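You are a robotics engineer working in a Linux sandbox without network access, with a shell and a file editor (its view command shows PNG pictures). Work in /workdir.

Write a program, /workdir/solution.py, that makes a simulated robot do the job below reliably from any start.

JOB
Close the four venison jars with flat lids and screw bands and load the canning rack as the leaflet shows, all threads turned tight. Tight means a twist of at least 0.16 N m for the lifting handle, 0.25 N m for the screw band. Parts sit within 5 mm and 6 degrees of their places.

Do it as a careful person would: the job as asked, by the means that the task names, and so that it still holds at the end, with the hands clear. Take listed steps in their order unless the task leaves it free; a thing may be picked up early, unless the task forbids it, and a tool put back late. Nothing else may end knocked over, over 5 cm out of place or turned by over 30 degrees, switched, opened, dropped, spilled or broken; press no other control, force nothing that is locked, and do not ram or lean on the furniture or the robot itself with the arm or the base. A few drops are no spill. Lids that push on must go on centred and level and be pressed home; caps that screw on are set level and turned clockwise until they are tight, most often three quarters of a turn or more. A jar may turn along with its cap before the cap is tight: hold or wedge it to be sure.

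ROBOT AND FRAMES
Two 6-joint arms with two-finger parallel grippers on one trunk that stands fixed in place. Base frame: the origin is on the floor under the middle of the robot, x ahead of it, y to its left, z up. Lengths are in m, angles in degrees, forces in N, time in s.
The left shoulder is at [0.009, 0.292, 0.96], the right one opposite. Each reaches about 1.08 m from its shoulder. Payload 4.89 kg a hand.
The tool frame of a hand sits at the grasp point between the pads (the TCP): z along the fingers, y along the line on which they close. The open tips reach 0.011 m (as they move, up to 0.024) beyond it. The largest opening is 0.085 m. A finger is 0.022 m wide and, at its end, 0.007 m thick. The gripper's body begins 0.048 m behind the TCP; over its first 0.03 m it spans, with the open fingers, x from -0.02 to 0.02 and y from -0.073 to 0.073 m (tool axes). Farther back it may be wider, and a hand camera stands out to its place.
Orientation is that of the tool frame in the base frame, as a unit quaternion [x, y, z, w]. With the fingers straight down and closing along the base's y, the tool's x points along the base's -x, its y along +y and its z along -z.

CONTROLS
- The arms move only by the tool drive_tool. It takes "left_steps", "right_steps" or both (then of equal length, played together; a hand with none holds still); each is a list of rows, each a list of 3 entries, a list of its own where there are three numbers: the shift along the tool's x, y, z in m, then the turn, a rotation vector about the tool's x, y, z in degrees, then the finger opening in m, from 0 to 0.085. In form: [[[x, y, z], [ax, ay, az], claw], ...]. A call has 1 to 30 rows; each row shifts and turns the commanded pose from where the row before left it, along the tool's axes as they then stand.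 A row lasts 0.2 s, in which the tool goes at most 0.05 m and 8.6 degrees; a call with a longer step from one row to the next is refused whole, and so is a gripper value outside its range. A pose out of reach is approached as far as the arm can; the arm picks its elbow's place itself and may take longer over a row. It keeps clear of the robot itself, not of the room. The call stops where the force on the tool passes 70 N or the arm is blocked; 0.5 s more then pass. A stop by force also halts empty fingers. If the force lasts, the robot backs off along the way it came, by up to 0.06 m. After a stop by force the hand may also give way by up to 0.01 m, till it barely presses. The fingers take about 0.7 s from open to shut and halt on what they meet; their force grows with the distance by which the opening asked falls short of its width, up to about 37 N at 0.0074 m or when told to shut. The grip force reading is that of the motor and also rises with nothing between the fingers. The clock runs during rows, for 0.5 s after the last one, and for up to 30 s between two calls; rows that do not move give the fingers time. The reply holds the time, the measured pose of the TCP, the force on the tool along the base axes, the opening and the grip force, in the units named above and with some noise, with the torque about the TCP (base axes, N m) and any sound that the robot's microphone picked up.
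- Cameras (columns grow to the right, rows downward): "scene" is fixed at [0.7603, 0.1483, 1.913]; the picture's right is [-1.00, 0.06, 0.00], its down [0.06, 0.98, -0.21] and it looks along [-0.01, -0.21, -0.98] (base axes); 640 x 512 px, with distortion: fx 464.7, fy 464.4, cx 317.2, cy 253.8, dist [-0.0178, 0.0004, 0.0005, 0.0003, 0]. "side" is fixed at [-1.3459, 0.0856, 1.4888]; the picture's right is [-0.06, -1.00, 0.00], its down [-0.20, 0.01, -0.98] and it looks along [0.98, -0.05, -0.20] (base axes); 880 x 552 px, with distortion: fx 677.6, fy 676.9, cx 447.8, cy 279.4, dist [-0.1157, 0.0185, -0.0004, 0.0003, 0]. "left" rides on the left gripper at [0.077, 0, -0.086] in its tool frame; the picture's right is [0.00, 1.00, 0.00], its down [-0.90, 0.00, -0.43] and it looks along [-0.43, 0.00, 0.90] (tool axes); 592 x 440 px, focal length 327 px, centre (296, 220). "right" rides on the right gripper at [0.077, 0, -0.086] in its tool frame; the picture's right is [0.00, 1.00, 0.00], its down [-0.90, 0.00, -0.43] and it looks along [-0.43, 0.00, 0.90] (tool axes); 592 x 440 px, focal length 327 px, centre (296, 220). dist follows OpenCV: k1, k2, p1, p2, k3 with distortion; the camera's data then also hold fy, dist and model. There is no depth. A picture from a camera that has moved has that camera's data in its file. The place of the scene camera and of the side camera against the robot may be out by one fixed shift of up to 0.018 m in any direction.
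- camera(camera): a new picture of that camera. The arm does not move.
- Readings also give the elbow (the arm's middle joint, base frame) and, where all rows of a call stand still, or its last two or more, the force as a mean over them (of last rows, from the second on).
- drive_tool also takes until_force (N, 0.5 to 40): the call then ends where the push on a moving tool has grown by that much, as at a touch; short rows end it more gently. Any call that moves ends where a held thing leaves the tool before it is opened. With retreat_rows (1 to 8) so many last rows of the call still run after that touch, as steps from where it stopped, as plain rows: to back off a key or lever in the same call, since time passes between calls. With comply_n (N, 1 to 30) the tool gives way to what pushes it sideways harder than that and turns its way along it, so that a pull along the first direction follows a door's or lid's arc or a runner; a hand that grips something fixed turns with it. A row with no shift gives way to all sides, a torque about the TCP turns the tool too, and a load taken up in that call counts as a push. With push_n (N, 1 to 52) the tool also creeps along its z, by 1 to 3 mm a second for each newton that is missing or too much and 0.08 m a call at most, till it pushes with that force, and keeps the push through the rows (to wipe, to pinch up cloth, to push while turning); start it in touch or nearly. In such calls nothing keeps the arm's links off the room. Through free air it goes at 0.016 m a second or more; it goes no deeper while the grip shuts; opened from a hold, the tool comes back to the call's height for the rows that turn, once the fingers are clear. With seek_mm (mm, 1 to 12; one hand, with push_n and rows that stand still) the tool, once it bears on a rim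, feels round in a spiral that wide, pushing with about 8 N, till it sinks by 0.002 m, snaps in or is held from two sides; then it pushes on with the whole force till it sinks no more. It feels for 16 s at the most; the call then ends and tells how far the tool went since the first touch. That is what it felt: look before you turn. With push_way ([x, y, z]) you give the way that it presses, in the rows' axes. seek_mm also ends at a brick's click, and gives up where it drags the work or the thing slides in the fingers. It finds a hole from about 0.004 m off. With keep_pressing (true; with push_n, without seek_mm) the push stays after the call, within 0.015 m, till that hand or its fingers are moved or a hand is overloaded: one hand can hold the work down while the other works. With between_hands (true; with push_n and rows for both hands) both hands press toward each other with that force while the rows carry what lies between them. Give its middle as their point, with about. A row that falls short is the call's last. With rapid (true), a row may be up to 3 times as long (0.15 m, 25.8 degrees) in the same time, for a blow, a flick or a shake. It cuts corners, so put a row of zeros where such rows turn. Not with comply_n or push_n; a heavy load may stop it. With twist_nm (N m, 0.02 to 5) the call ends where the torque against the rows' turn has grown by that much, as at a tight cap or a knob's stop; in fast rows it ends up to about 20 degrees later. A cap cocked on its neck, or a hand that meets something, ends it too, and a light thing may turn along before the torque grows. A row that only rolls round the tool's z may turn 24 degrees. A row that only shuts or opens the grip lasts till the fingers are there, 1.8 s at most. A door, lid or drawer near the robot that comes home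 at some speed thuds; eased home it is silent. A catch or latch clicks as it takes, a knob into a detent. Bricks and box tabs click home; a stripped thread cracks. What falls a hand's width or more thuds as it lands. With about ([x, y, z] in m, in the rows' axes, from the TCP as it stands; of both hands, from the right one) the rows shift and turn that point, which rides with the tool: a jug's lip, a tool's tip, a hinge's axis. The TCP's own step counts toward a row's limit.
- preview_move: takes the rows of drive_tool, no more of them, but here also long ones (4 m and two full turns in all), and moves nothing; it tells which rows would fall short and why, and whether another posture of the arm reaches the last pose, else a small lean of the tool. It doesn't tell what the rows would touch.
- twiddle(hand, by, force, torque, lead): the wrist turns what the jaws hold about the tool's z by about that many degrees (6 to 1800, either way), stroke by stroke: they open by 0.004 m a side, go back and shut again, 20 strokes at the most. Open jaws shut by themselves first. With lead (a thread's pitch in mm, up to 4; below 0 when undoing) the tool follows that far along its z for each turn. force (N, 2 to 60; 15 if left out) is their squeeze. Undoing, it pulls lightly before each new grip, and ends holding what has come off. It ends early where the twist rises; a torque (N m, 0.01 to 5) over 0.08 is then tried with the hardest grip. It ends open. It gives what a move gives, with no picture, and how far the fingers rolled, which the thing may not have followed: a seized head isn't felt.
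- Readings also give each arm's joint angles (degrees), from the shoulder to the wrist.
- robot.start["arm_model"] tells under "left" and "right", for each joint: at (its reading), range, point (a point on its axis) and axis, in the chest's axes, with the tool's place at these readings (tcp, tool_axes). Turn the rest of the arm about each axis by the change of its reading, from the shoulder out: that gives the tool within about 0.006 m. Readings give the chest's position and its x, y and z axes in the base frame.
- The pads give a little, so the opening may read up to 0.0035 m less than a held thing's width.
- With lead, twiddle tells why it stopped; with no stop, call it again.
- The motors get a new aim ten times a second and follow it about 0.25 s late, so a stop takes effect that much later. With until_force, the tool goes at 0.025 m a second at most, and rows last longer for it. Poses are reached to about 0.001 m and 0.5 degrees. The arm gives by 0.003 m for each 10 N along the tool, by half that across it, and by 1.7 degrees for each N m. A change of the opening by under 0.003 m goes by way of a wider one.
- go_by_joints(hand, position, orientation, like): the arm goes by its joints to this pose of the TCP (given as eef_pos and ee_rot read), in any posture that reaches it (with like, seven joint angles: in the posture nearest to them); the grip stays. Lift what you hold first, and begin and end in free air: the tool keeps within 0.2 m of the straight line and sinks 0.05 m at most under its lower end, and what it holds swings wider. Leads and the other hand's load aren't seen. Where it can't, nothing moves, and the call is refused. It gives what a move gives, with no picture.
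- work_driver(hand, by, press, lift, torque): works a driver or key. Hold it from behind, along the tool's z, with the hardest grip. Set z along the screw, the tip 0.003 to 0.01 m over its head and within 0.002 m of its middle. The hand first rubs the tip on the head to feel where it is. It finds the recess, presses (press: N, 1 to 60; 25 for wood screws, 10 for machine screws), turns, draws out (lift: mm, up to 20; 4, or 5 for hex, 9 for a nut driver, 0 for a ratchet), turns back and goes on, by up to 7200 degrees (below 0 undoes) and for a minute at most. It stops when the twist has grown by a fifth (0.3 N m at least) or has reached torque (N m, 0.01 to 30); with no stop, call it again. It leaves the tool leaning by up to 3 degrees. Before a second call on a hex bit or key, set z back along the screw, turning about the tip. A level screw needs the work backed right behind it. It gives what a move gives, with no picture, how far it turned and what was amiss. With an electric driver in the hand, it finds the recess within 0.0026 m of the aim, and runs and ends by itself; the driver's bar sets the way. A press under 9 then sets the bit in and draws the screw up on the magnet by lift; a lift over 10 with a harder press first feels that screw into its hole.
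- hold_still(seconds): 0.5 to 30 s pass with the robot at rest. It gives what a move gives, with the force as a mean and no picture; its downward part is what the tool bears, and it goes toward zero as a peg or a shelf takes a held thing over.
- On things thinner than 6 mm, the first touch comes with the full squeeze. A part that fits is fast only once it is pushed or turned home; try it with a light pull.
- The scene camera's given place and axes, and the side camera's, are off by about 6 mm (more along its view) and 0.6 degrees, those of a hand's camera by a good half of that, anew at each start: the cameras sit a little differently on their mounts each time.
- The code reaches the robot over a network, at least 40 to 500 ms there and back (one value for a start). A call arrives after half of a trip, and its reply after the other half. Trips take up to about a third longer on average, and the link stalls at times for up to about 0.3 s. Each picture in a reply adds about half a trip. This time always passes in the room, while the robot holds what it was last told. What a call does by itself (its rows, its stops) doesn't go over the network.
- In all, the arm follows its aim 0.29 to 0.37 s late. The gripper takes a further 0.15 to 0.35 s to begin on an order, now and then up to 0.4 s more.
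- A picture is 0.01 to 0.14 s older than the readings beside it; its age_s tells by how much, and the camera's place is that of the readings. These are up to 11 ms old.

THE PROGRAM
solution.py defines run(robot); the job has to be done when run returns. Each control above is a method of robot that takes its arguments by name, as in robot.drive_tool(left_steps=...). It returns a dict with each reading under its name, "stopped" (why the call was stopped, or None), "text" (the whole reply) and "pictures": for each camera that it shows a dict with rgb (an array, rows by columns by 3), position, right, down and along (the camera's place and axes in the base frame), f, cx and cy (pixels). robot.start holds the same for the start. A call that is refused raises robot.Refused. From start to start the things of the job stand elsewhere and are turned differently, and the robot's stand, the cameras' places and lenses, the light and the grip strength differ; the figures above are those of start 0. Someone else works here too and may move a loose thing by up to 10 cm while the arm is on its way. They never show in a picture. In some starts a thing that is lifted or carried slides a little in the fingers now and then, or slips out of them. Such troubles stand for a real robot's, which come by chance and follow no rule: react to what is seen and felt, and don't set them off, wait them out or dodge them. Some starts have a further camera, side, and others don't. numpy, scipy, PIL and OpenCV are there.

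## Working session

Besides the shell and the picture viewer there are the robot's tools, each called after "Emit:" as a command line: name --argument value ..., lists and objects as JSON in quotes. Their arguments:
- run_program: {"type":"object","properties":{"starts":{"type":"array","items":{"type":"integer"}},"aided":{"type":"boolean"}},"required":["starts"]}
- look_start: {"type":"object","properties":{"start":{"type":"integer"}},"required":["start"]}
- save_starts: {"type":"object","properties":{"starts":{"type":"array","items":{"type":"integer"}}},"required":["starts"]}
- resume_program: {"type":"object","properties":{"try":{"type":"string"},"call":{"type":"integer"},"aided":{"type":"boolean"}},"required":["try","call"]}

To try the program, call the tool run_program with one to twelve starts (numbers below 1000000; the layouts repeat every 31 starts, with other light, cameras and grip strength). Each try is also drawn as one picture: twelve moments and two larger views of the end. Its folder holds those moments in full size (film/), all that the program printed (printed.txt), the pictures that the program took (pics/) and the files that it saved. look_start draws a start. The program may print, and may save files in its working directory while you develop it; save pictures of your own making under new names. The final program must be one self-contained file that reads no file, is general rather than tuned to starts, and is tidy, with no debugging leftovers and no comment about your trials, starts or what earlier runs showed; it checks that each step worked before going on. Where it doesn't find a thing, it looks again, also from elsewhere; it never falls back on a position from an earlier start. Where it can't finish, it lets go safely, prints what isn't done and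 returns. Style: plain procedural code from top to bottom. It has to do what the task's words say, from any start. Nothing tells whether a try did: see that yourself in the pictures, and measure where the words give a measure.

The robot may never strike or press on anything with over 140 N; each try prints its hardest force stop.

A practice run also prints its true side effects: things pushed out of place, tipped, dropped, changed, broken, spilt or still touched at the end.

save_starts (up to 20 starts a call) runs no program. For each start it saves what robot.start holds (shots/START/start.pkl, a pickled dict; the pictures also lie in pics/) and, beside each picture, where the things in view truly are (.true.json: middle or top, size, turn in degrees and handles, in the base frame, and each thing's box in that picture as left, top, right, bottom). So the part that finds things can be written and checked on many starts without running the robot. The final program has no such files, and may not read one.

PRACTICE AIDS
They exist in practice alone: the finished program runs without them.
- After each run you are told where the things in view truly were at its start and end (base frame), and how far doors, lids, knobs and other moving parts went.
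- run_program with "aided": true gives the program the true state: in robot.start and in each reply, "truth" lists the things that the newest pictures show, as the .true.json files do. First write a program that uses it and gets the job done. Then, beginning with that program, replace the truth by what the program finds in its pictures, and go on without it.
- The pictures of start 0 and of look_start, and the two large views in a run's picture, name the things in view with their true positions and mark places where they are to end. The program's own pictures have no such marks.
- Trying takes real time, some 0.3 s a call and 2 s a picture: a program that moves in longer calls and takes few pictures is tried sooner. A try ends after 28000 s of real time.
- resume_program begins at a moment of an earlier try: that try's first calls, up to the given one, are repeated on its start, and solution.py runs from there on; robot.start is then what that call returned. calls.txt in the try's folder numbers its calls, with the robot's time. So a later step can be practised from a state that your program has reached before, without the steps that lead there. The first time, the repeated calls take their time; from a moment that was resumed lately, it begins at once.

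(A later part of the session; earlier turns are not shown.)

```bash
cd /workdir; cat dev/f/1_head.py dev/f/2_vision.py
```

```text
"""Loads the canning rack: four jars, a flat lid and a screw band on each, then the lifting handle.

Things are found by fitting their outlines to the edges in the cameras' pictures. The left hand
moves the jars and the handle, the right hand the lids and the bands. Lengths are in m, angles in
degrees; a height counts from the counter.
"""
import cv2
import numpy as np
from scipy.spatial.transform import Rotation

SIDES = ("left", "right")
UP = np.array([0.0, 0.0, 1.0])
OPEN, SHUT = 0.085, 0.0

# A hand's camera in the tool frame: its place, and its right, down and along as columns.
EYE = np.array([0.077, 0.0, -0.086])
LENS = np.array([[0, 1, 0], [-0.9026, 0, -0.4305], [-0.4305, 0, 0.9026]]).T
LENS_TILT = 25.5

# Each thing as a solid round its own z: places along z from its origin, and the radius at each.
SOLID = {"jar": ((-0.046, 0.046), (0.030, 0.030)),
         "lid": ((-0.0025, 0.0025), (0.027, 0.027)),
         "band": ((-0.008, 0.008), (0.031, 0.031)),
         "handle": ((-0.060, 0.039, 0.040, 0.060), (0.009, 0.009, 0.028, 0.028)),
         "rack": ((-0.030, 0.0, 0.001, 0.019), (0.104, 0.104, 0.010, 0.010)),
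         "bowl": ((-0.125, -0.100, -0.070, 0.0), (0.060, 0.095, 0.112, 0.130))}
LOOSE = ("jar", "lid", "band", "handle", "bowl")
WORKTOP = 0.914
PLATE = 0.030

# The height of a thing's middle once it is set in its place.
SEAT = {"jar": 0.052, "lid": 0.0975, "band": 0.0995, "handle": 0.099}

bot = {}


class Trouble(Exception):
    """A step did not work out."""


# ---------------------------------------------------------------- geometry

def unit(v):
    return np.asarray(v, float) / max(np.linalg.norm(v), 1e-9)


def heading(angle):
    return np.array([np.cos(np.radians(angle)), np.sin(np.radians(angle)), 0.0])


def azimuth(v):
    return np.degrees(np.arctan2(v[1], v[0]))


def wrap(angle, period=360.0):
    return (angle + period / 2) % period - period / 2


def turned(vector):
    return Rotation.from_rotvec(vector, degrees=True).as_matrix()


def swing(a, b):
    """The shortest turn from direction a to direction b, as a rotation vector."""
    return unit(np.cross(a, b)) * np.degrees(np.arccos(np.clip(a @ b, -1, 1)))


def apart(a, b):
    return np.linalg.norm((a - b)[:2])


def above(p, height):
    return np.array([p[0], p[1], bot["counter"] + height])


def attitude(yaw, lean=0.0, toward=0.0):
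    """A hand with its camera on the side opposite to yaw and its fingers leaning from straight down."""
    return turned(lean * heading(toward - 90)) @ turned(yaw * UP) @ np.diag([-1.0, 1.0, -1.0])


def lying(yaw):
    """The axes of a thing that lies with its foot toward yaw."""
    return np.array([heading(yaw - 90), UP, -heading(yaw)]).T


def tip_reach(claw):
    return np.interp(claw, [0.018, 0.044, 0.054, 0.062, 0.072, 0.085], [0.0241, 0.0218, 0.0202, 0.0183, 0.0156, 0.0108])


def hand_boxes(claw):
    """The corners of boxes round the fingers and their links, then the body and camera, in the tool frame."""
    gap, tip = claw / 2, tip_reach(claw)
    boxes = [((-0.011, 0.011), (gap, gap + 0.007), (tip - 0.040, tip)),
             ((-0.011, 0.011), (gap, gap + 0.014), (tip - 0.050, tip - 0.007)),
             ((-0.020, 0.020), (gap - 0.005, gap + 0.034), (-0.070, tip - 0.041)),
             ((-0.020, 0.020), (0.0, 0.073), (-0.100, -0.048)),
             ((-0.036, 0.036), (0.0, 0.036), (-0.240, -0.100)),
             ((-0.055, 0.099), (0.0, 0.017), (-0.116, -0.084))]
    return np.array([[[x, sign * y, z] for x in xs for y in ys for z in zs] for xs, ys, zs in boxes for sign in (1, -1)])


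# ---------------------------------------------------------------- moving

def pose(side):
    now = bot["now"]
    return np.array(now[side + "_eef_pos"]), Rotation.from_quat(now[side + "_ee_rot"]).as_matrix()


def width(side):
    return bot["now"][side + "_grip_width"]


def twist(side):
    return bot["now"][side + "_moment"][2]


def arm_heading(side, p):
    """The yaw at which a hand that points down at p has its last joint in the middle of its range."""
    v = p - bot["shoulder"][side]
    offset = np.degrees(np.arcsin(min(0.133 / np.hypot(v[0], v[1]), 1)))
    return azimuth(v) + (offset if side == "left" else -offset)


def lean_and_yaw(side, p, R):
    """An orientation as a lean (two numbers) and a yaw that lies within the last joint's range."""
    lean, middle = swing(-UP, R[:, 2]), arm_heading(side, p - 0.24 * R[:, 2])
    return np.r_[lean[:2], middle + wrap(azimuth(-(turned(-lean) @ R)[:, 0]) - middle)]


def reachable(side, p, R):
    wrist = p - 0.24 * R[:, 2]
    yaw = lean_and_yaw(side, p, R)[2] - arm_heading(side, wrist)
    return wrist[0] > 0.24 and 0.3 < apart(wrist, bot["shoulder"][side]) < 0.88 and abs(yaw) < 166


def row(side, shift=(0, 0, 0), turn=(0, 0, 0)):
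    return [[float(v) for v in shift], [float(v) for v in turn], float(bot["claw"][side])]


def drive(side, rows, **options):
    """Plays rows; gives the reason if they were stopped."""
    for first in range(0, len(rows), 30):
        bot["now"] = bot["robot"].drive_tool(**{side + "_steps": rows[first:first + 30]}, **options)
        if bot["held"][side] and width(side) < 0.006:
            kind, bot["held"][side] = bot["held"][side]["kind"], None
            bot["last seen"] = pose(side)[0]
            raise Trouble(f"the {kind} slipped out of the fingers")
        if bot["now"]["stopped"]:
            break
    return bot["now"]["stopped"]


def move(side, p, R=None, step=0.03, **options):
    """A straight move through free air."""
    for _ in range(3):
        here, axes = pose(side)
        start, end = lean_and_yaw(side, here, axes), lean_and_yaw(side, p, axes if R is None else R)
        turn = np.linalg.norm((end - start)[:2]) + abs(end[2] - start[2])
        count = int(max(np.linalg.norm(p - here) / step, turn / 8.4)) + 1
        rows = []
        for between in np.linspace(start, end, count + 1)[1:]:
            then = turned([between[0], between[1], 0]) @ attitude(between[2])
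            rows.append(row(side, (p - here) @ axes / count, Rotation.from_matrix(axes.T @ then).as_rotvec(degrees=True)))
            axes = then
        stopped = drive(side, rows + [row(side)], **options)
        if not stopped:
            return
        if "left the tool" not in stopped:
            break
    raise Trouble(f"the {side} arm met something on its way")


def settle(side, p, R):
    """Moves to a pose and corrects what is left."""
    for _ in range(4):
        move(side, p, R)
        if np.linalg.norm(pose(side)[0] - p) < 0.0005:
            break
    if np.linalg.norm(pose(side)[0] - p) > 0.003:
        raise Trouble(f"the {side} arm falls short of its aim")


def safe_height(side):
    """The z at which a hand and its load pass over all that stands on the counter."""
    load = bot["held"][side]
    hangs = np.linalg.norm(load["at"]) + SOLID[load["kind"]][0][-1] + 0.005 if load else 0.0
    return bot["counter"] + 0.12 + max(hangs, 0.045)


def rise(side):
    here = pose(side)[0]
    if here[2] < safe_height(side) - 0.005:
        move(side, np.r_[here[:2], safe_height(side)])


def travel(side, p, R):
    """Goes up, across and down."""
    rise(side)
    move(side, np.r_[p[:2], max(p[2], safe_height(side))], R)
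    if p[2] < safe_height(side) - 0.002:
        move(side, p, R, step=0.005, until_force=12)


def park(side):
    p = above((0.36, 0.42 if side == "left" else -0.34), 0.3)
    if np.linalg.norm(pose(side)[0] - p) > 0.02:
        travel(side, p, attitude(arm_heading(side, p)))


def grip(side, claw):
    bot["claw"][side] = claw
    drive(side, [row(side)])


def touch(side, shift, force=3.0, step=0.002):
    """Moves till the hand feels something; tells whether it did."""
    count = int(np.linalg.norm(shift) / step) + 1
    return bool(drive(side, [row(side, shift @ pose(side)[1] / count)] * count, until_force=force))


def roll(side, angle, step, **options):
    """Turns a hand about its fingers' direction; positive is clockwise, seen from behind."""
    count = int(np.ceil(abs(angle) / step))
    return drive(side, [row(side, turn=(0, 0, angle / count))] * count, **options)


# ---------------------------------------------------------------- pictures

def look(camera):
    """A new picture with its camera's geometry and a mask of what the fingers leave free."""
    picture = bot["robot"].camera(camera=camera)["pictures"][camera]
    light = cv2.GaussianBlur(np.log(np.asarray(picture["rgb"], np.float32) + 25), (0, 0), 0.6)
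    view = {"light": light, "median": float(np.median(light)), "free": np.ones(light.shape[:2], np.float32),
            "eye": np.array(picture["position"]),
            "axes": np.array([picture["right"], picture["down"], picture["along"]]).T,
            "f": np.array([picture["f"], picture.get("fy", picture["f"])]),
            "middle": np.array([picture["cx"], picture["cy"]]),
            "barrel": picture["dist"][0] if "dist" in picture else 0.0}
    if camera not in SIDES:
        return view
    p, R = pose(camera)[0], view["axes"] @ LENS.T
    view = remount({**view, "eye": p + R @ EYE}, bot["mount"][camera])
    return masked(view, p + hand_boxes(width(camera))[:8] @ R.T)


def peer(side, target, distance, R=None):
    """Looks at a point with a hand's camera, from above unless the hand's attitude is given."""
    if R is None:
        away = apart(target, bot["shoulder"][side])
        toward = arm_heading(side, target) + (-30 if away > 0.65 else 180)
        R = attitude(toward + 180, LENS_TILT + np.interp(away, [0.83, 0.93], [0, 15]), toward)
    travel(side, target - R @ (distance * LENS[:, 2] + EYE + [0.025, 0, 0]), R)
    return look(side)


def masked(view, bodies):
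    """The view without what these convex bodies (sets of points) hide."""
    hidden = np.zeros(view["free"].shape, np.uint8)
    for body in bodies:
        body = body[(body - view["eye"]) @ view["axes"][:, 2] > 0.01]
        if len(body):
            cv2.fillConvexPoly(hidden, cv2.convexHull(project(view, body).astype(np.int32)), 1)
    return {**view, "free": view["free"] * (1 - cv2.dilate(hidden, np.ones((7, 7), np.uint8)))}


def remount(view, mount):
    return {**view, "eye": view["eye"] + view["axes"] @ mount[:3], "axes": view["axes"] @ turned(mount[3:])}


def project(view, points):
    local = (points - view["eye"]) @ view["axes"]
    flat = local[..., :2] / np.maximum(local[..., 2:], 1e-3)
    bulge = 1 + view["barrel"] * np.minimum((flat ** 2).sum(-1, keepdims=True), 2)
    return view["middle"] + view["f"] * flat * bulge


def sample(image, pixels):
    pixels = np.clip(pixels, -9, 9999).astype(np.float32)
    return cv2.remap(image, pixels[..., 0], pixels[..., 1], cv2.INTER_LINEAR)


def colour_match(kind, view, pixels):
    """How well these pixels have the colour of this kind of thing, from 0 to 1."""
    light = sample(view["light"], pixels)
    red, yellow = light[..., 0] - light[..., 1], light[..., 1] - light[..., 2]
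    dark = view["median"] - light.mean(-1)
    grey = np.minimum((0.19 - red) / 0.06, (0.30 - yellow) / 0.08)
    match = {"jar": np.minimum((red - 0.09) / 0.12, (0.24 - yellow) / 0.08), "band": (yellow - 0.35) / 0.2,
             "handle": np.minimum(grey, (dark - 0.25) / 0.2)}.get(kind, grey)
    return np.clip(match, 0, 1)


# ---------------------------------------------------------------- models of the things

def thing(kind, at, axes=np.eye(3)):
    """A thing's pose: its middle, and its axes with z pointing to its top."""
    return {"kind": kind, "at": np.array(at, float), "axes": axes}


def ring(radius, z, count=48):
    """A circle as short strokes, each a pair of points."""
    angle = (np.arange(count)[:, None] + [-0.05, 0.05]) * 2 * np.pi / count
    return np.stack([radius * np.cos(angle), radius * np.sin(angle), z + 0 * angle], -1)


def tube(radius, low, high, eye, count=48, faces=True):
    """The edges of a cylinder round z that show from the eye; without faces, only its contour."""
    away = max(np.hypot(eye[0], eye[1]), 1e-6)
    strokes = []
    for z, face_shows in ((low, eye[2] < low), (high, eye[2] > high)):
        edge = ring(radius, z, count)
        near = edge[:, 0, :2] @ eye[:2] > radius ** 2
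        strokes.append(edge[(near | face_shows) if faces else (near != face_shows)])
    if away > 1.2 * radius:
        steps = int((high - low) / 0.003 * away / np.linalg.norm(eye)) + 1
        z = low + (high - low) * (np.arange(steps)[:, None, None] + [[0.45], [0.55]]) / steps
        spread = np.degrees(np.arccos(radius / away))
        strokes += [radius * heading(azimuth(eye) + turn) + z * UP for turn in (spread, -spread)]
    return np.concatenate(strokes)


def block(half, rounding, eye):
    """The contour of a box with rounded edges, as seen from the eye."""
    core, strokes = np.array(half) - rounding, []
    for along, first, second in (np.roll(np.eye(3), k, 0) for k in range(3)):
        for a, b in ((first, second), (first, -second), (-first, second), (-first, -second)):
            corner = core * (a + b)
            if ((eye - corner) @ a) * ((eye - corner) @ b) < 0:
                out = unit(np.cross(along, eye - corner))
                steps = np.arange(-core @ along + 0.001, core @ along, 0.002)[:, None, None] + [[-1e-4], [1e-4]]
                strokes.append(corner + rounding * out * np.sign(out @ (a + b)) + steps * along)
    return np.concatenate(strokes)


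def outline(kind, eye):
    """The edges that a thing shows to the eye, both in the thing's own frame."""
    if kind == "rack":
        strokes = [ring(0.104, 0, 96), ring(0.0104, 0.006, 32), ring(0.0028, 0.019, 20)]
        strokes += [ring(0.032, 0) + hole for hole, stage in zip(bot["holes"], bot["stage"]) if stage == 0]
    elif kind == "jar":
        strokes = [tube(0.0235, -0.0385, 0.0205, eye), tube(0.030, -0.043, 0.024, eye, faces=False),
                   ring(0.023, 0.046), ring(0.0257, 0.046)]
    elif kind == "lid":
        strokes = [ring(0.0271, 0.002), ring(0.022, 0.0025), ring(0.0189, -0.0005)]
    elif kind == "band":
        strokes = [ring(0.0226, 0.0065), ring(0.0293, 0.0075), tube(0.031, -0.008, 0.005, eye, faces=False)]
    elif kind == "handle":
        strokes = [tube(0.0089, -0.060, -0.040, eye, 24), tube(0.006, -0.036, 0.038, eye, 0),
                   block((0.0276, 0.0087, 0.0096), 0.004, eye - 0.05 * UP) + 0.05 * UP]
    else:
        strokes = [ring(0.128, 0, 120)]
    return np.concatenate(strokes)


def patches(kind):
    """Points of a thing, in its own frame, at which its colour shows."""
    if kind == "jar":
        return np.concatenate([ring(r, z, 12)[:, 0] for r, z in ((0.008, 0.02), (0.017, 0.02), (0.012, -0.005))])
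    if kind == "handle":
        return np.array([[x, 0, z] for x in np.linspace(-0.023, 0.023, 9) for z in (0.046, 0.054)])
    return ring(*{"band": (0.026, 0.007), "lid": (0.0245, 0), "rack": (0.022, 0), "bowl": (0.11, 0)}[kind])[:, 0]


def body(part):
    """Points on a thing's surface, in the base frame."""
    return part["at"] + np.concatenate([ring(r, z, 16)[:, 0] for z, r in zip(*SOLID[part["kind"]])]) @ part["axes"].T


def room(points, parts):
    """How near the points come to any of these things."""
    gaps = [1.0]
    for part in parts:
        (x, y, z), (levels, radii) = ((points - part["at"]) @ part["axes"]).T, SOLID[part["kind"]]
        gaps.append(np.max([np.hypot(x, y) - np.interp(z, levels, radii), z - levels[-1], levels[0] - z], 0).min())
    return min(gaps)


# ---------------------------------------------------------------- finding and measuring

def find_edges(view, strokes, reach):
    """For each stroke (in pixels): the likeliest edge across it, its normal, its weight, and whether it shows."""
    middle, along = strokes.mean(1), strokes[:, 1] - strokes[:, 0]
    along = along / np.maximum(np.linalg.norm(along, axis=1, keepdims=True), 1e-9)
    normal = along[:, ::-1] * [1, -1]
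    offset = np.arange(-2.5 * reach - 2, 2.5 * reach + 2.1, 0.5)
    pixels = middle[:, None] + offset[:, None] * normal[:, None]
    light = sum(sample(view["light"], pixels + k * along[:, None]) for k in (-2, -1, 0, 1, 2)) / 5
    free = sample(view["free"], pixels) > 0.99
    step = np.linalg.norm(light[:, 2:] - light[:, :-2], axis=2) * (free[:, 2:] & free[:, :-2])
    before, here, after = step[:, :-2], step[:, 1:-1], step[:, 2:]
    peak = (here >= before) & (here > after) & (before > 0) & (after > 0)
    place = peak * (offset[2:-2] + 0.25 * (after - before) / np.maximum(2 * here - before - after, 1e-6))
    strength = here ** 2 / (here ** 2 + (0.5 * step.max(1, keepdims=True)) ** 2 + 0.025 ** 2)
    weight = peak * strength * np.exp(-0.5 * (place / reach) ** 2)
    best = np.arange(len(weight)), weight.argmax(1)
    shows = sample(view["free"], middle[:, None])[:, 0] > 0.99
    return middle + place[best][:, None] * normal, normal, weight[best] * shows, shows


def fit(guess, views, leeway, frame=np.eye(3), reaches=(5, 4, 3, 2, 1.5, 1, 1)):
    """Moves a thing till its outline lies on the edges in the views.

    leeway: how far it may shift and turn along the frame's axes; six more let the camera's mount change too.
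    The result also holds how well the edges and the colour agree.
    """
    def moved(u):
        x = np.r_[u * leeway, np.zeros(6)]
        return {**guess, "at": guess["at"] + frame @ x[:3], "axes": turned(frame @ x[3:6]) @ guess["axes"],
                "mount": x[6:12]}

    def drawn(u, shapes):
        part = moved(u)
        return [project(remount(view, part["mount"]), part["at"] + shape @ part["axes"].T)
                for view, shape in zip(views, shapes)]

    u = np.zeros(len(leeway))
    for reach in reaches:
        part = moved(u)
        shapes = [outline(part["kind"], (view["eye"] - part["at"]) @ part["axes"]) for view in views]
        edges = [find_edges(view, strokes, reach) for view, strokes in zip(views, drawn(u, shapes))]
        at, normal, weight, shows = map(np.concatenate, zip(*edges))
        misses = np.array([((np.concatenate(drawn(u + step, shapes)).mean(1) - at) * normal).sum(1)
                           for step in np.vstack([0 * u, 0.01 * np.eye(len(u))])])
        slope, change = (misses[1:] - misses[0]) / 0.01, 0 * u
        for _ in range(5):
            trusted = slope * weight / (1 + ((misses[0] + change @ slope) / (0.5 * reach)) ** 2)
            change = -np.linalg.solve(trusted @ slope.T + 2 * np.eye(len(u)), trusted @ misses[0] + 2 * u)
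        u = u + change
    spots = list(zip(views, drawn(u, [patches(guess["kind"])[None]] * len(views))))
    colour = np.concatenate([colour_match(guess["kind"], view, pixels) for view, pixels in spots], 1)
    free = np.concatenate([sample(view["free"], pixels) for view, pixels in spots], 1)
    return {**moved(u), "edges": weight.sum() / max(shows.sum(), 0.5 * len(shows)),
            "colour": (colour * free).sum() / max(free.sum(), 0.5 * free.size)}


def measure(guess, views, leeway, frame=np.eye(3)):
    """Like fit, but begun from several poses round the guess, since neighbouring edges look alike."""
    best = fit(guess, views, leeway, frame)
    for around in (guess, best):
        for step in np.diag(leeway)[np.array(leeway) > 0]:
            for x in (0.4 * step, -0.4 * step):
                start = thing(guess["kind"], around["at"] + frame @ x[:3], turned(frame @ x[3:]) @ around["axes"])
                best = max(best, fit(start, views, leeway, frame, (3, 2, 1.5, 1, 1)), key=lambda part: part["edges"])
    return best


def seek(view, kind, attitudes, centre, half, count=1, grain=0.002):
    """Slides a thing's plan over a square round centre; gives its likeliest poses there."""
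    plane = np.median((patches(kind) @ attitudes[0].T)[:, 2])
    plans = [outline(kind, 9 * axes[2]) @ axes.T for axes in attitudes]
    plans = [plan[np.abs(plan[:, 0, 2] - plane) < 0.022] for plan in plans]
    size = int(max(np.abs(plan[..., :2]).max() for plan in plans) / grain) + 2
    steps = grain * np.arange(-int(half / grain) - size, int(half / grain) + size + 1)
    grid = centre + np.stack(np.meshgrid(steps, steps, [0.0], indexing="ij"), -1)[:, :, 0]
    pixels = project(view, grid + plane * UP)
    free = cv2.erode((sample(view["free"], pixels) > 0.99).astype(np.float32), np.ones((5, 5)))
    blur = max(0.6 * grain * view["f"][0] / np.linalg.norm(centre - view["eye"]), 0.3)
    light = sample(cv2.GaussianBlur(view["light"], (0, 0), blur), pixels)
    gx, gy = cv2.Sobel(light, -1, 0, 1) / 8, cv2.Sobel(light, -1, 1, 0) / 8
    scale = free / ((gx ** 2 + gy ** 2).sum(2) + 0.015 ** 2)
    cosines, sines = (cv2.GaussianBlur(f.sum(2) * scale, (0, 0), 0.7) for f in (gx ** 2 - gy ** 2, 2 * gx * gy))
    colour = colour_match(kind, view, pixels).astype(np.float32) * free

    def gather(field, points, values=1.0):
        stencil = np.zeros((2 * size + 1,) * 2, np.float32)
        np.add.at(stencil, tuple(np.round(points[:, :2] / grain).astype(int).T + size), values)
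        return cv2.matchTemplate(field, stencil, cv2.TM_CCORR) / len(points)

    scores = []
    for axes, plan in zip(attitudes, plans):
        points, angle = plan.mean(1), 2 * np.radians(azimuth((plan[:, 1] - plan[:, 0]).T))
        edges = -gather(cosines, points, np.cos(angle)) - gather(sines, points, np.sin(angle))
        scores.append(edges / np.maximum(gather(free, points), 0.7) * gather(colour, patches(kind) @ axes.T))
    score, best, grid = np.max(scores, 0), np.argmax(scores, 0), grid[size:-size, size:-size]
    found = []
    while len(found) < count and score.max() > 0.1:
        cell = np.unravel_index(score.argmax(), score.shape)
        found.append({**thing(kind, grid[cell], attitudes[best[cell]]), "score": score[cell]})
        score[np.linalg.norm(grid - grid[cell], axis=2) < 0.04] = 0
    return found
```

```bash
cd /workdir; cat dev/f/3_find.py
```

```text
def sure(part):
    return part["edges"] > 0.4 and part["colour"] > 0.45


def clearest(parts):
    return max(parts, key=lambda part: part["edges"])


def upright(part):
    return part["axes"][2, 2] > 0.7


def reversed_thing(part):
    """The same thing end for end, with its coloured part left where it is."""
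    pivot = {"jar": -0.009, "handle": 0.05}.get(part["kind"], 0.0)
    return thing(part["kind"], part["at"] + 2 * pivot * part["axes"][:, 2], part["axes"] * [1, -1, -1])


def scan(views, kind, spot):
    """All things of a kind round a spot whose outline fits both views."""
    rests = [] if kind == "handle" else [(-SOLID[kind][0][0], [np.eye(3)])]
    if kind in ("jar", "handle"):
        rests.append((SOLID[kind][1][0], [lying(yaw) for yaw in range(0, 360, 5 if kind == "handle" else 12)]))
    else:
        rests.append((0.1, [np.eye(3)]))
    leeway, found = [0.004, 0.004, 0.004, 3, 3, 3], []
    for height, attitudes in rests:
        for view, guess in [(view, guess) for view in views for guess in seek(view, kind, attitudes, above(spot, height), 0.26, 6)]:
            if any(apart(guess["at"], part["at"]) < 0.01 and part["edges"] > 0.5 for part in found):
                continue
            ray = guess["at"] - view["eye"]
            starts = [thing(kind, guess["at"] + lift * ray / ray[2], guess["axes"]) for lift in (0, 0.016, PLATE)]
            if kind == "jar" and not upright(guess):
                starts += [reversed_thing(start) for start in starts]
            part = clearest(fit(start, views, leeway) for start in starts)
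            if part["edges"] > 0.3 and part["colour"] > 0.4:
                part = measure(part, views, leeway)
                if kind == "jar" and not upright(part):
                    part = clearest([part, measure(reversed_thing(part), views, leeway)])
                found.append(part)
    least = (0.42, 0.72) if kind == "jar" else (0.53, 0.6)
    return [part for part in found if part["edges"] > least[0] and part["colour"] > least[1]]


def levelled(part):
    """A thing that stands or lies nearly level, made exactly so and given a fixed roll."""
    axis = part["axes"][:, 2]
    if upright(part):
        tilt = swing(UP, axis)
        return {**part, "axes": turned(tilt) if np.linalg.norm(tilt) > 5 else np.eye(3)}
    flat = lying(azimuth(-axis))
    return {**part, "axes": turned(swing(flat[:, 2], axis)) @ flat if abs(axis[2]) > 0.08 else flat}


def same(a, b):
    return a["kind"] == b["kind"] and np.linalg.norm(a["at"] - b["at"]) < 0.035


def forget(part):
    bot["loose"] = [other for other in bot["loose"] if not same(other, part)]


def note(part):
    forget(part)
    if not any(same(part, other) for other in placed()):
        bot["loose"].append(levelled(part))


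def survey(side, spot):
    """Looks down on a spot from two places and notes the loose things round it."""
    shoulder = bot["shoulder"][side]
    out = azimuth(spot - shoulder)
    spot = above(shoulder + min(apart(spot, shoulder), 0.93) * heading(out), 0)
    views = [peer(side, spot + shift * heading(out + 90), 0.35) for shift in (0.04, -0.04)]
    bot["loose"] = [part for part in bot["loose"] if apart(part["at"], spot) > 0.1 or part["kind"] == "bowl"]
    for kind in LOOSE:
        for part in sorted(scan(views, kind, spot), key=lambda part: part["edges"]):
            note(part)


def spots_round_rack(distance):
    return [bot["rack"]["at"] + distance * heading(angle) for angle in range(30, 390, 60)]


def find(side, kind):
    """The loose thing of this kind that is nearest to where one was last; looks round for one if need be."""
    last = bot["last seen"]
    spots = [bot["rack"]["at"]] + spots_round_rack(0.25) + spots_round_rack(0.38)[1:]
    for spot in [None] + sorted(spots, key=lambda spot: apart(spot, bot["picked"].get(kind, last))):
        if spot is not None:
            survey(side, spot)
        parts = [part for part in bot["loose"] if part["kind"] == kind]
        if parts:
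            return min(parts, key=lambda part: apart(part["at"], last))
    bot["patience"] -= 5
    raise Trouble(f"no loose {kind} is to be seen")


def spot_again(view, part, half=0.02):
    """Measures a thing anew that should be at about this pose; None if it is not there."""
    kind = part["kind"]
    if kind == "rack":
        yaws = range(-44, 45, 4) if 0 in bot["stage"] else [0]
    else:
        yaws = range(-8, 9, 4) if kind == "handle" or not upright(part) else [0]
    leeway = [0.004, 0.004, 0.001, 0, 0, 3 if len(yaws) > 1 else 0]
    guesses = seek(view, kind, [turned(yaw * UP) @ part["axes"] for yaw in yaws], part["at"], half)
    seen = clearest(measure(guess, [view], leeway) for guess in [part] + guesses)
    return seen if sure(seen) else None


# ---------------------------------------------------------------- the rack

def seat(kind, hole):
    """A thing as it sits in its place over one of the rack's holes."""
    rack = bot["rack"]
    return thing(kind, above(rack["at"] + rack["axes"] @ bot["holes"][hole], SEAT[kind]))


def placed():
    return [seat(kind, hole) for hole in range(4) for kind in ("jar", "lid", "band")[:bot["stage"][hole]]]


def obstacles(but=None):
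    return [part for part in bot["loose"] + placed() + [bot["rack"]] if not (but and same(part, but))]


def rack_yaw():
    return azimuth(bot["rack"]["axes"][:, 0])


def calibrate(side):
    """Looks at the rack from all round, which gives both its pose and how this hand's camera sits."""
    centre, views = bot["rack"]["at"], []
    ahead, way = arm_heading(side, centre), 1 if side == "right" else -1
    for yaw, lean, toward, distance in ((0, 20, 0, 0.31), (-60, 0, 0, 0.25), (-130, 0, 0, 0.33),
                                        (40, 0, 0, 0.36), (90, 0, 0, 0.25), (150, 20, -30, 0.27)):
        views.append(peer(side, centre, distance, attitude(ahead + way * yaw, lean, ahead + way * toward)))
    rack = spot_again(views[-1], bot["rack"], 0.11) or bot["rack"]
    rack = fit(rack, views, [0.01, 0.01, 0.01, 0, 0, 5] + [0.005] * 3 + [0.5] * 3, reaches=(6, 5, 4, 3, 2, 1.5, 1, 1))
    if rack["edges"] < 0.5:
        return False
    bot.update(rack=rack, counter=rack["at"][2] - PLATE)
    bot["mount"][side] = bot["mount"][side] + rack["mount"]
    return True


def find_rack():
    """Takes hints from the scene camera, or else sweeps the space ahead, till a hand's camera confirms the rack."""
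    attitudes, scene = [turned(yaw * UP) for yaw in range(-45, 45, 4)], look("scene")
    hints = seek(scene, "rack", attitudes, above((0.6, 0), PLATE), 0.35, 5, 0.003)
    hints.sort(key=lambda hint: -fit(hint, [scene], [0.01, 0.01, 0.01, 0, 0, 4], reaches=(2, 1.5, 1, 1))["edges"])
    sweep = [above((x, y), PLATE) for x in (0.65, 0.5) for y in (0.05, -0.15, 0.25)]
    for spot in [hint["at"] for hint in hints if hint["at"][0] < 0.8][:3] + sweep:
        view = peer("right", spot, 0.33)
        for guess in seek(view, "rack", attitudes, spot, 0.16, 3):
            bot["rack"] = measure(guess, [view], [0.004, 0.004, 0.01, 0, 0, 3])
            if sure(bot["rack"]) and (calibrate("right") or calibrate("right")):
                park("right")
                if calibrate("left") or calibrate("left"):
                    return
                park("left")
    raise Trouble("the rack is not to be seen")


def check_rack(side):
    """Measures the rack anew from above, past its jars and the hand's load."""
    for yaw in (0, 90, -90):
        yaw += rack_yaw() - 90 * round((rack_yaw() - arm_heading(side, bot["rack"]["at"]) - 20) / 90)
        travel(side, above(bot["rack"]["at"] + 0.05 * heading(yaw), 0.22), attitude(yaw))
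        view = masked(look(side), [body(part) for part in placed() + load(side)])
        rack = spot_again(view, bot["rack"], 0.11)
        if rack:
            bot["rack"] = rack
            return
    raise Trouble("the rack is not to be seen")
```

```bash
cd /workdir; cat dev/f/4_work.py
```

```text
# ---------------------------------------------------------------- picking up and setting down

def scoop(p, yaw=None):
    """The right hand's attitude for lids and bands: leaning so that its camera looks straight down on them."""
    distance = apart(p, bot["shoulder"]["right"])
    toward = arm_heading("right", p) - (18 if distance > 0.93 else 30) if yaw is None else yaw
    return attitude(toward + 180, np.clip(25 + 400 * (distance - 0.96), 25, 42), toward)


def grasps(side, part):
    """Ways to take a thing: (cost, TCP, attitude, opening, width when held), in the thing's own frame."""
    kind, axes = part["kind"], part["axes"]
    if kind in ("lid", "band"):
        size, low = (0.054, -0.005) if kind == "lid" else (0.062, -0.003)
        usual = azimuth(scoop(part["at"])[:, 2])
        for turn in range(-180, 180, 15):
            R = scoop(part["at"], usual + turn)
            yield 4e-5 * abs(turn + 5), low * UP - R @ [-0.008, 0, tip_reach(size)], R, size + 0.014, size
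    elif upright(part):
        for turn in range(-120, 121, 10):
            yield 2e-5 * abs(turn), 0.022 * UP, attitude(arm_heading(side, part["at"]) + turn), OPEN, 0.060
    else:
        level = lying(0).T
        if kind == "jar":
            yield 0, np.array([0, 0.001, 0.016]), level @ attitude(180, 45, 0), 0.078, 0.060
        else:
            yield 0, np.array([0, 0.015, 0.057]), level @ attitude(180, 45, 0), 0.068, 0.056
        for along in (-0.008,) if kind == "jar" else (0.015, -0.005, -0.025):
            for yaw, lean, tilt in np.ndindex(2, 5, 3):
                R = level @ turned([15 * (tilt - 1), 0, 0]) @ attitude(180 * yaw, 20 * (lean - 2), 0)
                cost = 0.011 + 3e-5 * (20 * abs(lean - 2) + 15 * abs(tilt - 1)) + 0.05 * abs(along - 0.015)
                if kind == "jar":
                    yield cost, along * UP + 0.003 * -R[:, 2], R, 0.074, 0.060
                else:
                    yield cost, along * UP - 0.0195 * R[:, 2], R, 0.026, 0.012


def best_grasp(side, part):
    """The grasp with most room on the way in, and its merit; what has failed here before counts for less."""
    others, best = obstacles(but=part), (-1.0, None)
    enough = 0.006 if part["kind"] in ("lid", "band") else 0.015
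    failed = [R for other, R in bot["tried"] if same(other, part)]
    for grasp in grasps(side, part):
        cost, p, R, claw, _ = grasp
        p, R = part["at"] + part["axes"] @ p, part["axes"] @ R
        cost += sum(0.004 * np.exp(-4 * Rotation.from_matrix(R.T @ other).magnitude() ** 2) for other in failed)
        if -cost > best[0] and reachable(side, p, R):
            corners = hand_boxes(claw)
            points = p + ((corners[:, :, None] + corners[:, None]) / 2).reshape(-1, 3) @ R.T
            way = np.concatenate([points - back * R[:, 2] for back in (0, 0.02, 0.04, 0.06)])
            if points[:, 2].min() > bot["counter"] - 0.003:
                best = max(best, (min(room(way, others) - enough, 0) - cost, grasp), key=lambda pair: pair[0])
    return best


def load(side):
    """What a hand holds, in the base frame: a list of one thing or none."""
    held, (p, R) = bot["held"][side], pose(side)
    return [thing(held["kind"], p + R @ held["at"], R @ held["axes"])] if held else []


def check_load(side, view):
    """Measures how the held thing sits in the fingers, where it may have slid."""
    (part,), (p, R) = load(side), pose(side)
    leeway = [0.004, 0.001, 0.004, 1, 4, 1]
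    starts = [thing(part["kind"], part["at"] + R @ [x, 0, z], part["axes"])
              for x in np.linspace(-0.015, 0.015, 7) for z in np.linspace(-0.01, 0.02, 7)]
    part = clearest(measure(start, [view], leeway, R) for start in (part, clearest(fit(s, [view], leeway, R) for s in starts)))
    if not sure(part):
        raise Trouble(f"the {part['kind']} does not sit right in the fingers")
    bot["held"][side].update(at=(part["at"] - p) @ R, axes=R.T @ part["axes"])


def pick(side, part):
    """Takes a thing, looking at it once more from close by and again before the fingers shut."""
    kind = part["kind"]
    bot["last seen"] = bot["picked"][kind] = part["at"]
    merit, grasp = best_grasp(side, part)
    forget(part)
    if merit < -0.04:
        raise Trouble(f"the hand cannot get at a {kind}")
    _, p, R, bot["claw"][side], size = grasp
    bot["tried"].append((part, part["axes"] @ R))
    for back in (0.07, 0.0):
        axes = part["axes"] @ R
        goal = part["at"] + part["axes"] @ p
        if back:
            travel(side, goal - back * axes[:, 2], axes)
        else:
            move(side, goal - 0.045 * axes[:, 2], axes, step=0.005, until_force=8)
            settle(side, goal - 0.045 * axes[:, 2], axes)
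            if not touch(side, 0.045 * axes[:, 2], 6, 0.004):
                settle(side, goal, axes)
        part = spot_again(look(side), part)
        if part is None:
            raise Trouble(f"a {kind} is no longer where it was")
    off = (part["at"] + part["axes"] @ p - pose(side)[0]) @ axes
    if np.abs(off).max() > 0.006:
        raise Trouble(f"the {kind} is not between the fingers")
    grip(side, SHUT)
    if abs(width(side) - size) > 0.004:
        raise Trouble(f"the fingers did not close on the {kind}")
    bot["tried"].pop()
    here, axes = pose(side)
    at = (part["at"] - here) @ axes * [1, 0, 1]
    bot["held"][side] = {"kind": kind, "at": at, "axes": axes.T @ part["axes"], "claw": grasp[3], "from": (here, axes)}
    move(side, here + 0.012 * UP)
    move(side, here + 0.012 * UP - 0.05 * axes[:, 2])
    rise(side)


def release(side):
    """Opens the fingers and draws them back; gives the thing that they held."""
    parts, claw = load(side), bot["held"][side]["claw"] if bot["held"][side] else max(width(side) + 0.012, 0.03)
    bot["held"][side] = None
    grip(side, min(claw, OPEN))
    p, R = pose(side)
    move(side, p - 0.05 * R[:, 2], R)
    return parts


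def put_down(side, p, R):
    """Lowers the load till it rests, about where the hand has this pose, and lets go."""
    travel(side, p + 0.04 * UP, R)
    touch(side, -0.06 * UP, 4, 0.003)
    bot["last seen"] = release(side)[0]["at"]


def carrying_pose(side, at, R):
    """The hand's pose near attitude R at which its load stands upright with its middle at this point."""
    held = bot["held"][side]
    R = turned(swing(R @ held["axes"][:, 2], UP)) @ R
    return at - R @ held["at"], R


def insert(side, at, R, depth, pitch):
    """Lowers the load by depth to its seat; where it bears on the rim instead, tries again beside."""
    travel(side, *carrying_pose(side, at + (depth + 0.022) * UP, R))
    for radius, count in ((0, 1), (1, 6), (2, 12)):
        for angle in np.arange(count) * 360 / count:
            check_load(side, look(side))
            p, R = carrying_pose(side, at + radius * pitch * heading(angle), R)
            settle(side, p + (depth + 0.005) * UP, R)
            touch(side, -(depth + 0.010) * UP, 3, min(depth / 3, 0.002))
            if pose(side)[0][2] - p[2] < max(depth / 2, 0.0045):
                return
            move(side, np.r_[pose(side)[0][:2], p[2] + depth + 0.006])
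    raise Trouble(f"the {load(side)[0]['kind']} does not go into its place")


def free_places():
    """Points of the counter: between the places where the jars stood, and between these and the rack."""
    return [(a + b) / 2 for a in bot["ground"] for b in bot["ground"] + [bot["rack"]["at"]]]


def take_lying(side, part):
    """Takes a lying thing so that the hand can turn it upright; tells whether it could.

    Where the hand has no room for that, it only moves the thing to a free place.
    """
    direct = best_grasp(side, part)[1]
    pick(side, part)
    if direct[0] == 0:
        return True
    held, options = bot["held"][side], []
    for place in free_places():
        for yaw in range(0, 360, 30):
            there = thing(part["kind"], above(place, SOLID[part["kind"]][1][0]), lying(yaw))
            R = there["axes"] @ held["axes"].T
            p = there["at"] - R @ held["at"]
            space = min(room(body(there), obstacles()), room(p + hand_boxes(held["claw"]).reshape(-1, 3) @ R.T, obstacles()))
            if reachable(side, p, R) and space > 0.005:
                options.append((min(space, 0.04) + 3 * best_grasp(side, there)[0], p, R))
    if not options:
        raise Trouble(f"there is no free place for the {part['kind']}")
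    put_down(side, *max(options, key=lambda option: option[0])[1:])
    survey(side, bot["last seen"])
    return False


def stand_up(side):
    """Turns the held jar upright and sets it on a free place."""
    options = []
    for place in free_places():
        for yaw in range(0, 360, 30):
            there = thing("jar", above(place, 0.046))
            p, R = carrying_pose(side, there["at"], attitude(yaw, 45, yaw))
            hand = p + hand_boxes(0.078).reshape(-1, 3) @ R.T
            if reachable(side, p, R):
                space = room(np.concatenate([body(there), hand, hand - 0.05 * R[:, 2]]), obstacles())
                options.append((min(space, 0.04) - 0.02 * apart(place, pose(side)[0]), p, R))
    _, p, R = max(options, key=lambda option: option[0])
    travel(side, np.r_[p[:2], safe_height(side)], R)
    check_load(side, look(side))
    put_down(side, *carrying_pose(side, above(load(side)[0]["at"], 0.046), R))
    survey(side, bot["last seen"])


# ---------------------------------------------------------------- the steps

def load_jar(hole):
    side = "left"
    for _ in range(5):
        jar = find(side, "jar")
        if upright(jar):
            break
        if take_lying(side, jar):
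            stand_up(side)
    else:
        raise Trouble("a jar does not stay upright")
    pick(side, jar)
    check_rack(side)
    R = pose(side)[1]
    insert(side, seat("jar", hole)["at"], R, 0.024, 0.0025)
    bot["last seen"] = release(side)[0]["at"]
    rise(side)
    if not spot_again(look(side), seat("jar", hole), 0.004):
        raise Trouble("the jar does not stand in its hole")


def cover(kind, under, hole):
    """Sets a lid on a jar, or a band on a lid; gives the thing as it then sits, and the middle of what is under it."""
    side = "right"
    pick(side, find(side, kind))
    lean = swing(-UP, bot["held"][side]["from"][1][:, 2])
    toward = arm_heading(side, bot["rack"]["at"]) - 30
    R = attitude(toward + 180, np.linalg.norm(lean), toward)
    for again in (False, True):
        if again:
            check_rack(side)
        travel(side, *carrying_pose(side, above(seat(kind, hole)["at"] - 0.06 * heading(toward), 0.14), R))
        view = look(side)
        check_load(side, view)
        target = spot_again(masked(view, map(body, load(side))), seat(under, hole), 0.008)
        if target:
            break
    else:
        bot["stage"][hole] -= 1
        raise Trouble(f"there is no {under} to put the {kind} on")
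    bot["holes"][hole] = (target["at"] - bot["rack"]["at"]) @ bot["rack"]["axes"] * [1, 1, 0]
    at = seat(kind, hole)["at"]
    move(side, *carrying_pose(side, above(at, 0.14), R))
    insert(side, at, R, 0.003 if kind == "lid" else 0.008, 0.0012)
    bot["last seen"] = release(side)[0]["at"]
    part = spot_again(look(side), seat(kind, hole), 0.008)
    if not part or apart(part["at"], at) > 0.0035:
        raise Trouble(f"the {kind} is not centred on its jar")


def lay_lid(hole):
    cover("lid", "jar", hole)


def screw_band(hole):
    """Sets a band on its jar and runs it down with the fingertips pressed on its top."""
    side = "right"
    cover("band", "lid", hole)
    bot["claw"][side] = 0.044
    seated = above(seat("band", hole)["at"], 0.102 + tip_reach(0.044))
    R = attitude(arm_heading(side, seated) + 160)
    for stroke in range(5):
        travel(side, seated + 0.02 * UP, R)
        settle(side, seated + 0.015 * UP, R)
        if not touch(side, -0.02 * UP, 4):
            raise Trouble("the fingers find no band to turn")
        roll(side, 200 if stroke else 300, 10, push_n=18, twist_nm=0.25)
        if stroke and pose(side)[0][2] < seated[2] + 0.0005:
            rise(side)
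            return
    raise Trouble("the band does not run down")


def tighten_band(hole):
    """Presses the palm on a band, which also holds the jar on the rack, and turns it tight."""
    side = "right"
    bot["claw"][side] = OPEN
    band = thing("band", above(seat("band", hole)["at"], 0.094))
    band = spot_again(peer(side, band["at"], 0.2), band, 0.008)
    if not band:
        raise Trouble("the band is not to be seen on its jar")
    ahead = arm_heading(side, band["at"])
    yaw = ahead + 90 + wrap(rack_yaw() - ahead, 90)
    for stroke in range(5):
        travel(side, above(band["at"], 0.125), attitude(yaw + 6))
        settle(side, above(band["at"], 0.12), attitude(yaw + 6))
        if not touch(side, -0.075 * UP, 6, 0.004) or pose(side)[0][2] > bot["counter"] + 0.058:
            raise Trouble("the palm does not get onto the band")
        drive(side, [row(side)] * 10, push_n=52, keep_pressing=True)
        drive(side, [row(side, (0, 0, 0.001))] * 3)
        tight = "torque grew" in (roll(side, 12, 1, twist_nm=0.35 if stroke else 0.9) or "")
        move(side, pose(side)[0] + 0.006 * UP)
        move(side, above(band["at"], 0.125), attitude(yaw))
        if tight and stroke:
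            rise(side)
            return
    raise Trouble("the band does not come tight")


def set_handle():
    """Turns the handle upright and stands its socket on the rack's stud."""
    side = "left"
    check_rack(side)
    for _ in range(4):
        if take_lying(side, find(side, "handle")):
            break
    else:
        raise Trouble("the handle lies where the hand cannot turn it upright")
    options = []
    for yaw in rack_yaw() + np.array([45, 135, -45, -135]):
        p, R = carrying_pose(side, above(bot["rack"]["at"], SEAT["handle"]), attitude(yaw, 45, yaw))
        space = room(p + hand_boxes(0.068).reshape(-1, 3) @ R.T, bot["loose"])
        options.append((reachable(side, p, R) + min(space, 0.05) - 1e-5 * abs(wrap(yaw - arm_heading(side, p))), R))
    R = max(options, key=lambda option: option[0])[1]
    travel(side, np.r_[pose(side)[0][:2], safe_height(side)], R)
    check_load(side, look(side))
    insert(side, above(bot["rack"]["at"], SEAT["handle"]), R, 0.010, 0.0014)
    (handle,) = release(side)
    bot["last seen"] = handle["at"]
    bot["handle"] = spot_again(look(side), handle, 0.004)
    if not bot["handle"]:
        raise Trouble("the handle does not stand on the stud")


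def screw_handle():
    """Screws the handle down by half turns, then tightens it in small steps."""
    side = "left"
    bot["claw"][side] = 0.075
    top = above(bot["rack"]["at"], 0.164)
    ahead = arm_heading(side, top) + 75
    travel(side, np.r_[pose(side)[0][:2], top[2] + 0.045], pose(side)[1])
    move(side, top + 0.045 * UP, attitude(ahead))
    view = look(side)
    handle = clearest(fit(thing("handle", above(top, SEAT["handle"]), turned(yaw * UP)), [view], [0.002, 0.002, 0.003, 0, 0, 5])
                      for yaw in range(0, 180, 6))
    if handle["colour"] < 0.7:
        bot["handle"] = None
        raise Trouble("the handle does not stand on the stud")
    R = attitude(ahead + wrap(azimuth(handle["axes"][:, 0]) - ahead, 180))
    move(side, top + 0.045 * UP, R)
    for stroke in range(12):
        move(side, top, R, step=0.005 if stroke == 0 else 0.03)
        settle(side, top, R)
        grip(side, SHUT)
        if abs(width(side) - 0.018) > 0.004:
            raise Trouble("the fingers did not close on the handle")
        if roll(side, 180, 7.5, push_n=8, twist_nm=0.13):
            break
        top = (top + pose(side)[0]) / 2 - 0.0003 * UP
        grip(side, 0.075)
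        roll(side, -180, 22)
    for _ in range(15):
        roll(side, 3, 1, push_n=18)
        if twist(side) > 0.3:
            grip(side, 0.06)
            move(side, pose(side)[0] + 0.06 * UP)
            return
    raise Trouble("the handle does not come tight")


def recover(side):
    """Frees a hand after a trouble: puts its load back where it came from and draws away."""
    for _ in range(3):
        try:
            if bot["held"][side]:
                put_down(side, *bot["held"][side]["from"])
            elif pose(side)[0][2] < safe_height(side) + 0.03:
                release(side)
            rise(side)
            grip(side, OPEN)
            return
        except Trouble as trouble:
            print(f"While freeing the {side} hand: {trouble}.")


def next_step():
    """The first step of the leaflet that is not done: its name, hand, function and hole."""
    stage = min(bot["stage"])
    if stage < 4:
        return (("loading a jar", "left", load_jar), ("laying a lid", "right", lay_lid),
                ("screwing a band on", "right", screw_band),
                ("tightening a band", "right", tighten_band))[stage] + (bot["stage"].index(stage),)
    return "fitting the handle", "left", None, None


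def run(robot):
    start = robot.start
    bot.update(robot=robot, now=start, counter=WORKTOP, loose=[], picked={}, tried=[], handle=None, patience=20,
               holes=[0.065 * heading(90 * k) for k in range(4)], stage=[0] * 4,
               claw={side: OPEN for side in SIDES}, held={side: None for side in SIDES},
               mount={side: np.zeros(6) for side in SIDES},
               shoulder={side: np.array(start["chest position"]) + start["arm_model"][side]["point"][0] for side in SIDES})
    try:
        park("left")
        park("right")
        find_rack()
        for side in SIDES[::-1]:
            park(SIDES[side == "left"])
            for spot in spots_round_rack(0.25):
                if (spot[1] > bot["rack"]["at"][1]) == (side == "left"):
                    survey(side, spot)
    except (Trouble, robot.Refused) as trouble:
        print(f"Nothing is done: {trouble}.")
        return
    rack = bot["rack"]
    bot["last seen"] = rack["at"]
    bot["ground"] = [part["at"] for part in bot["loose"] if part["kind"] == "jar"]
    bot["holes"].sort(key=lambda hole: -apart(rack["at"] + rack["axes"] @ hole, bot["shoulder"]["left"]))
    done = False
    while not done and bot["patience"] > 0:
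        name, side, step, hole = next_step()
        try:
            park(SIDES[side == "left"])
            if step:
                step(hole)
                bot["stage"][hole] += 1
            elif not bot["handle"]:
                set_handle()
            else:
                screw_handle()
                done = True
        except (Trouble, robot.Refused) as trouble:
            print(f"While {name}: {trouble}.")
            bot["patience"] -= 1
            recover(side)
            try:
                survey(side, bot["last seen"])
            except Trouble:
                pass
    for side in SIDES:
        move(side, pose(side)[0] + 0.03 * UP)
        park(side)
    print("Done." if done else f"Not done: {name} and what follows it.")
```

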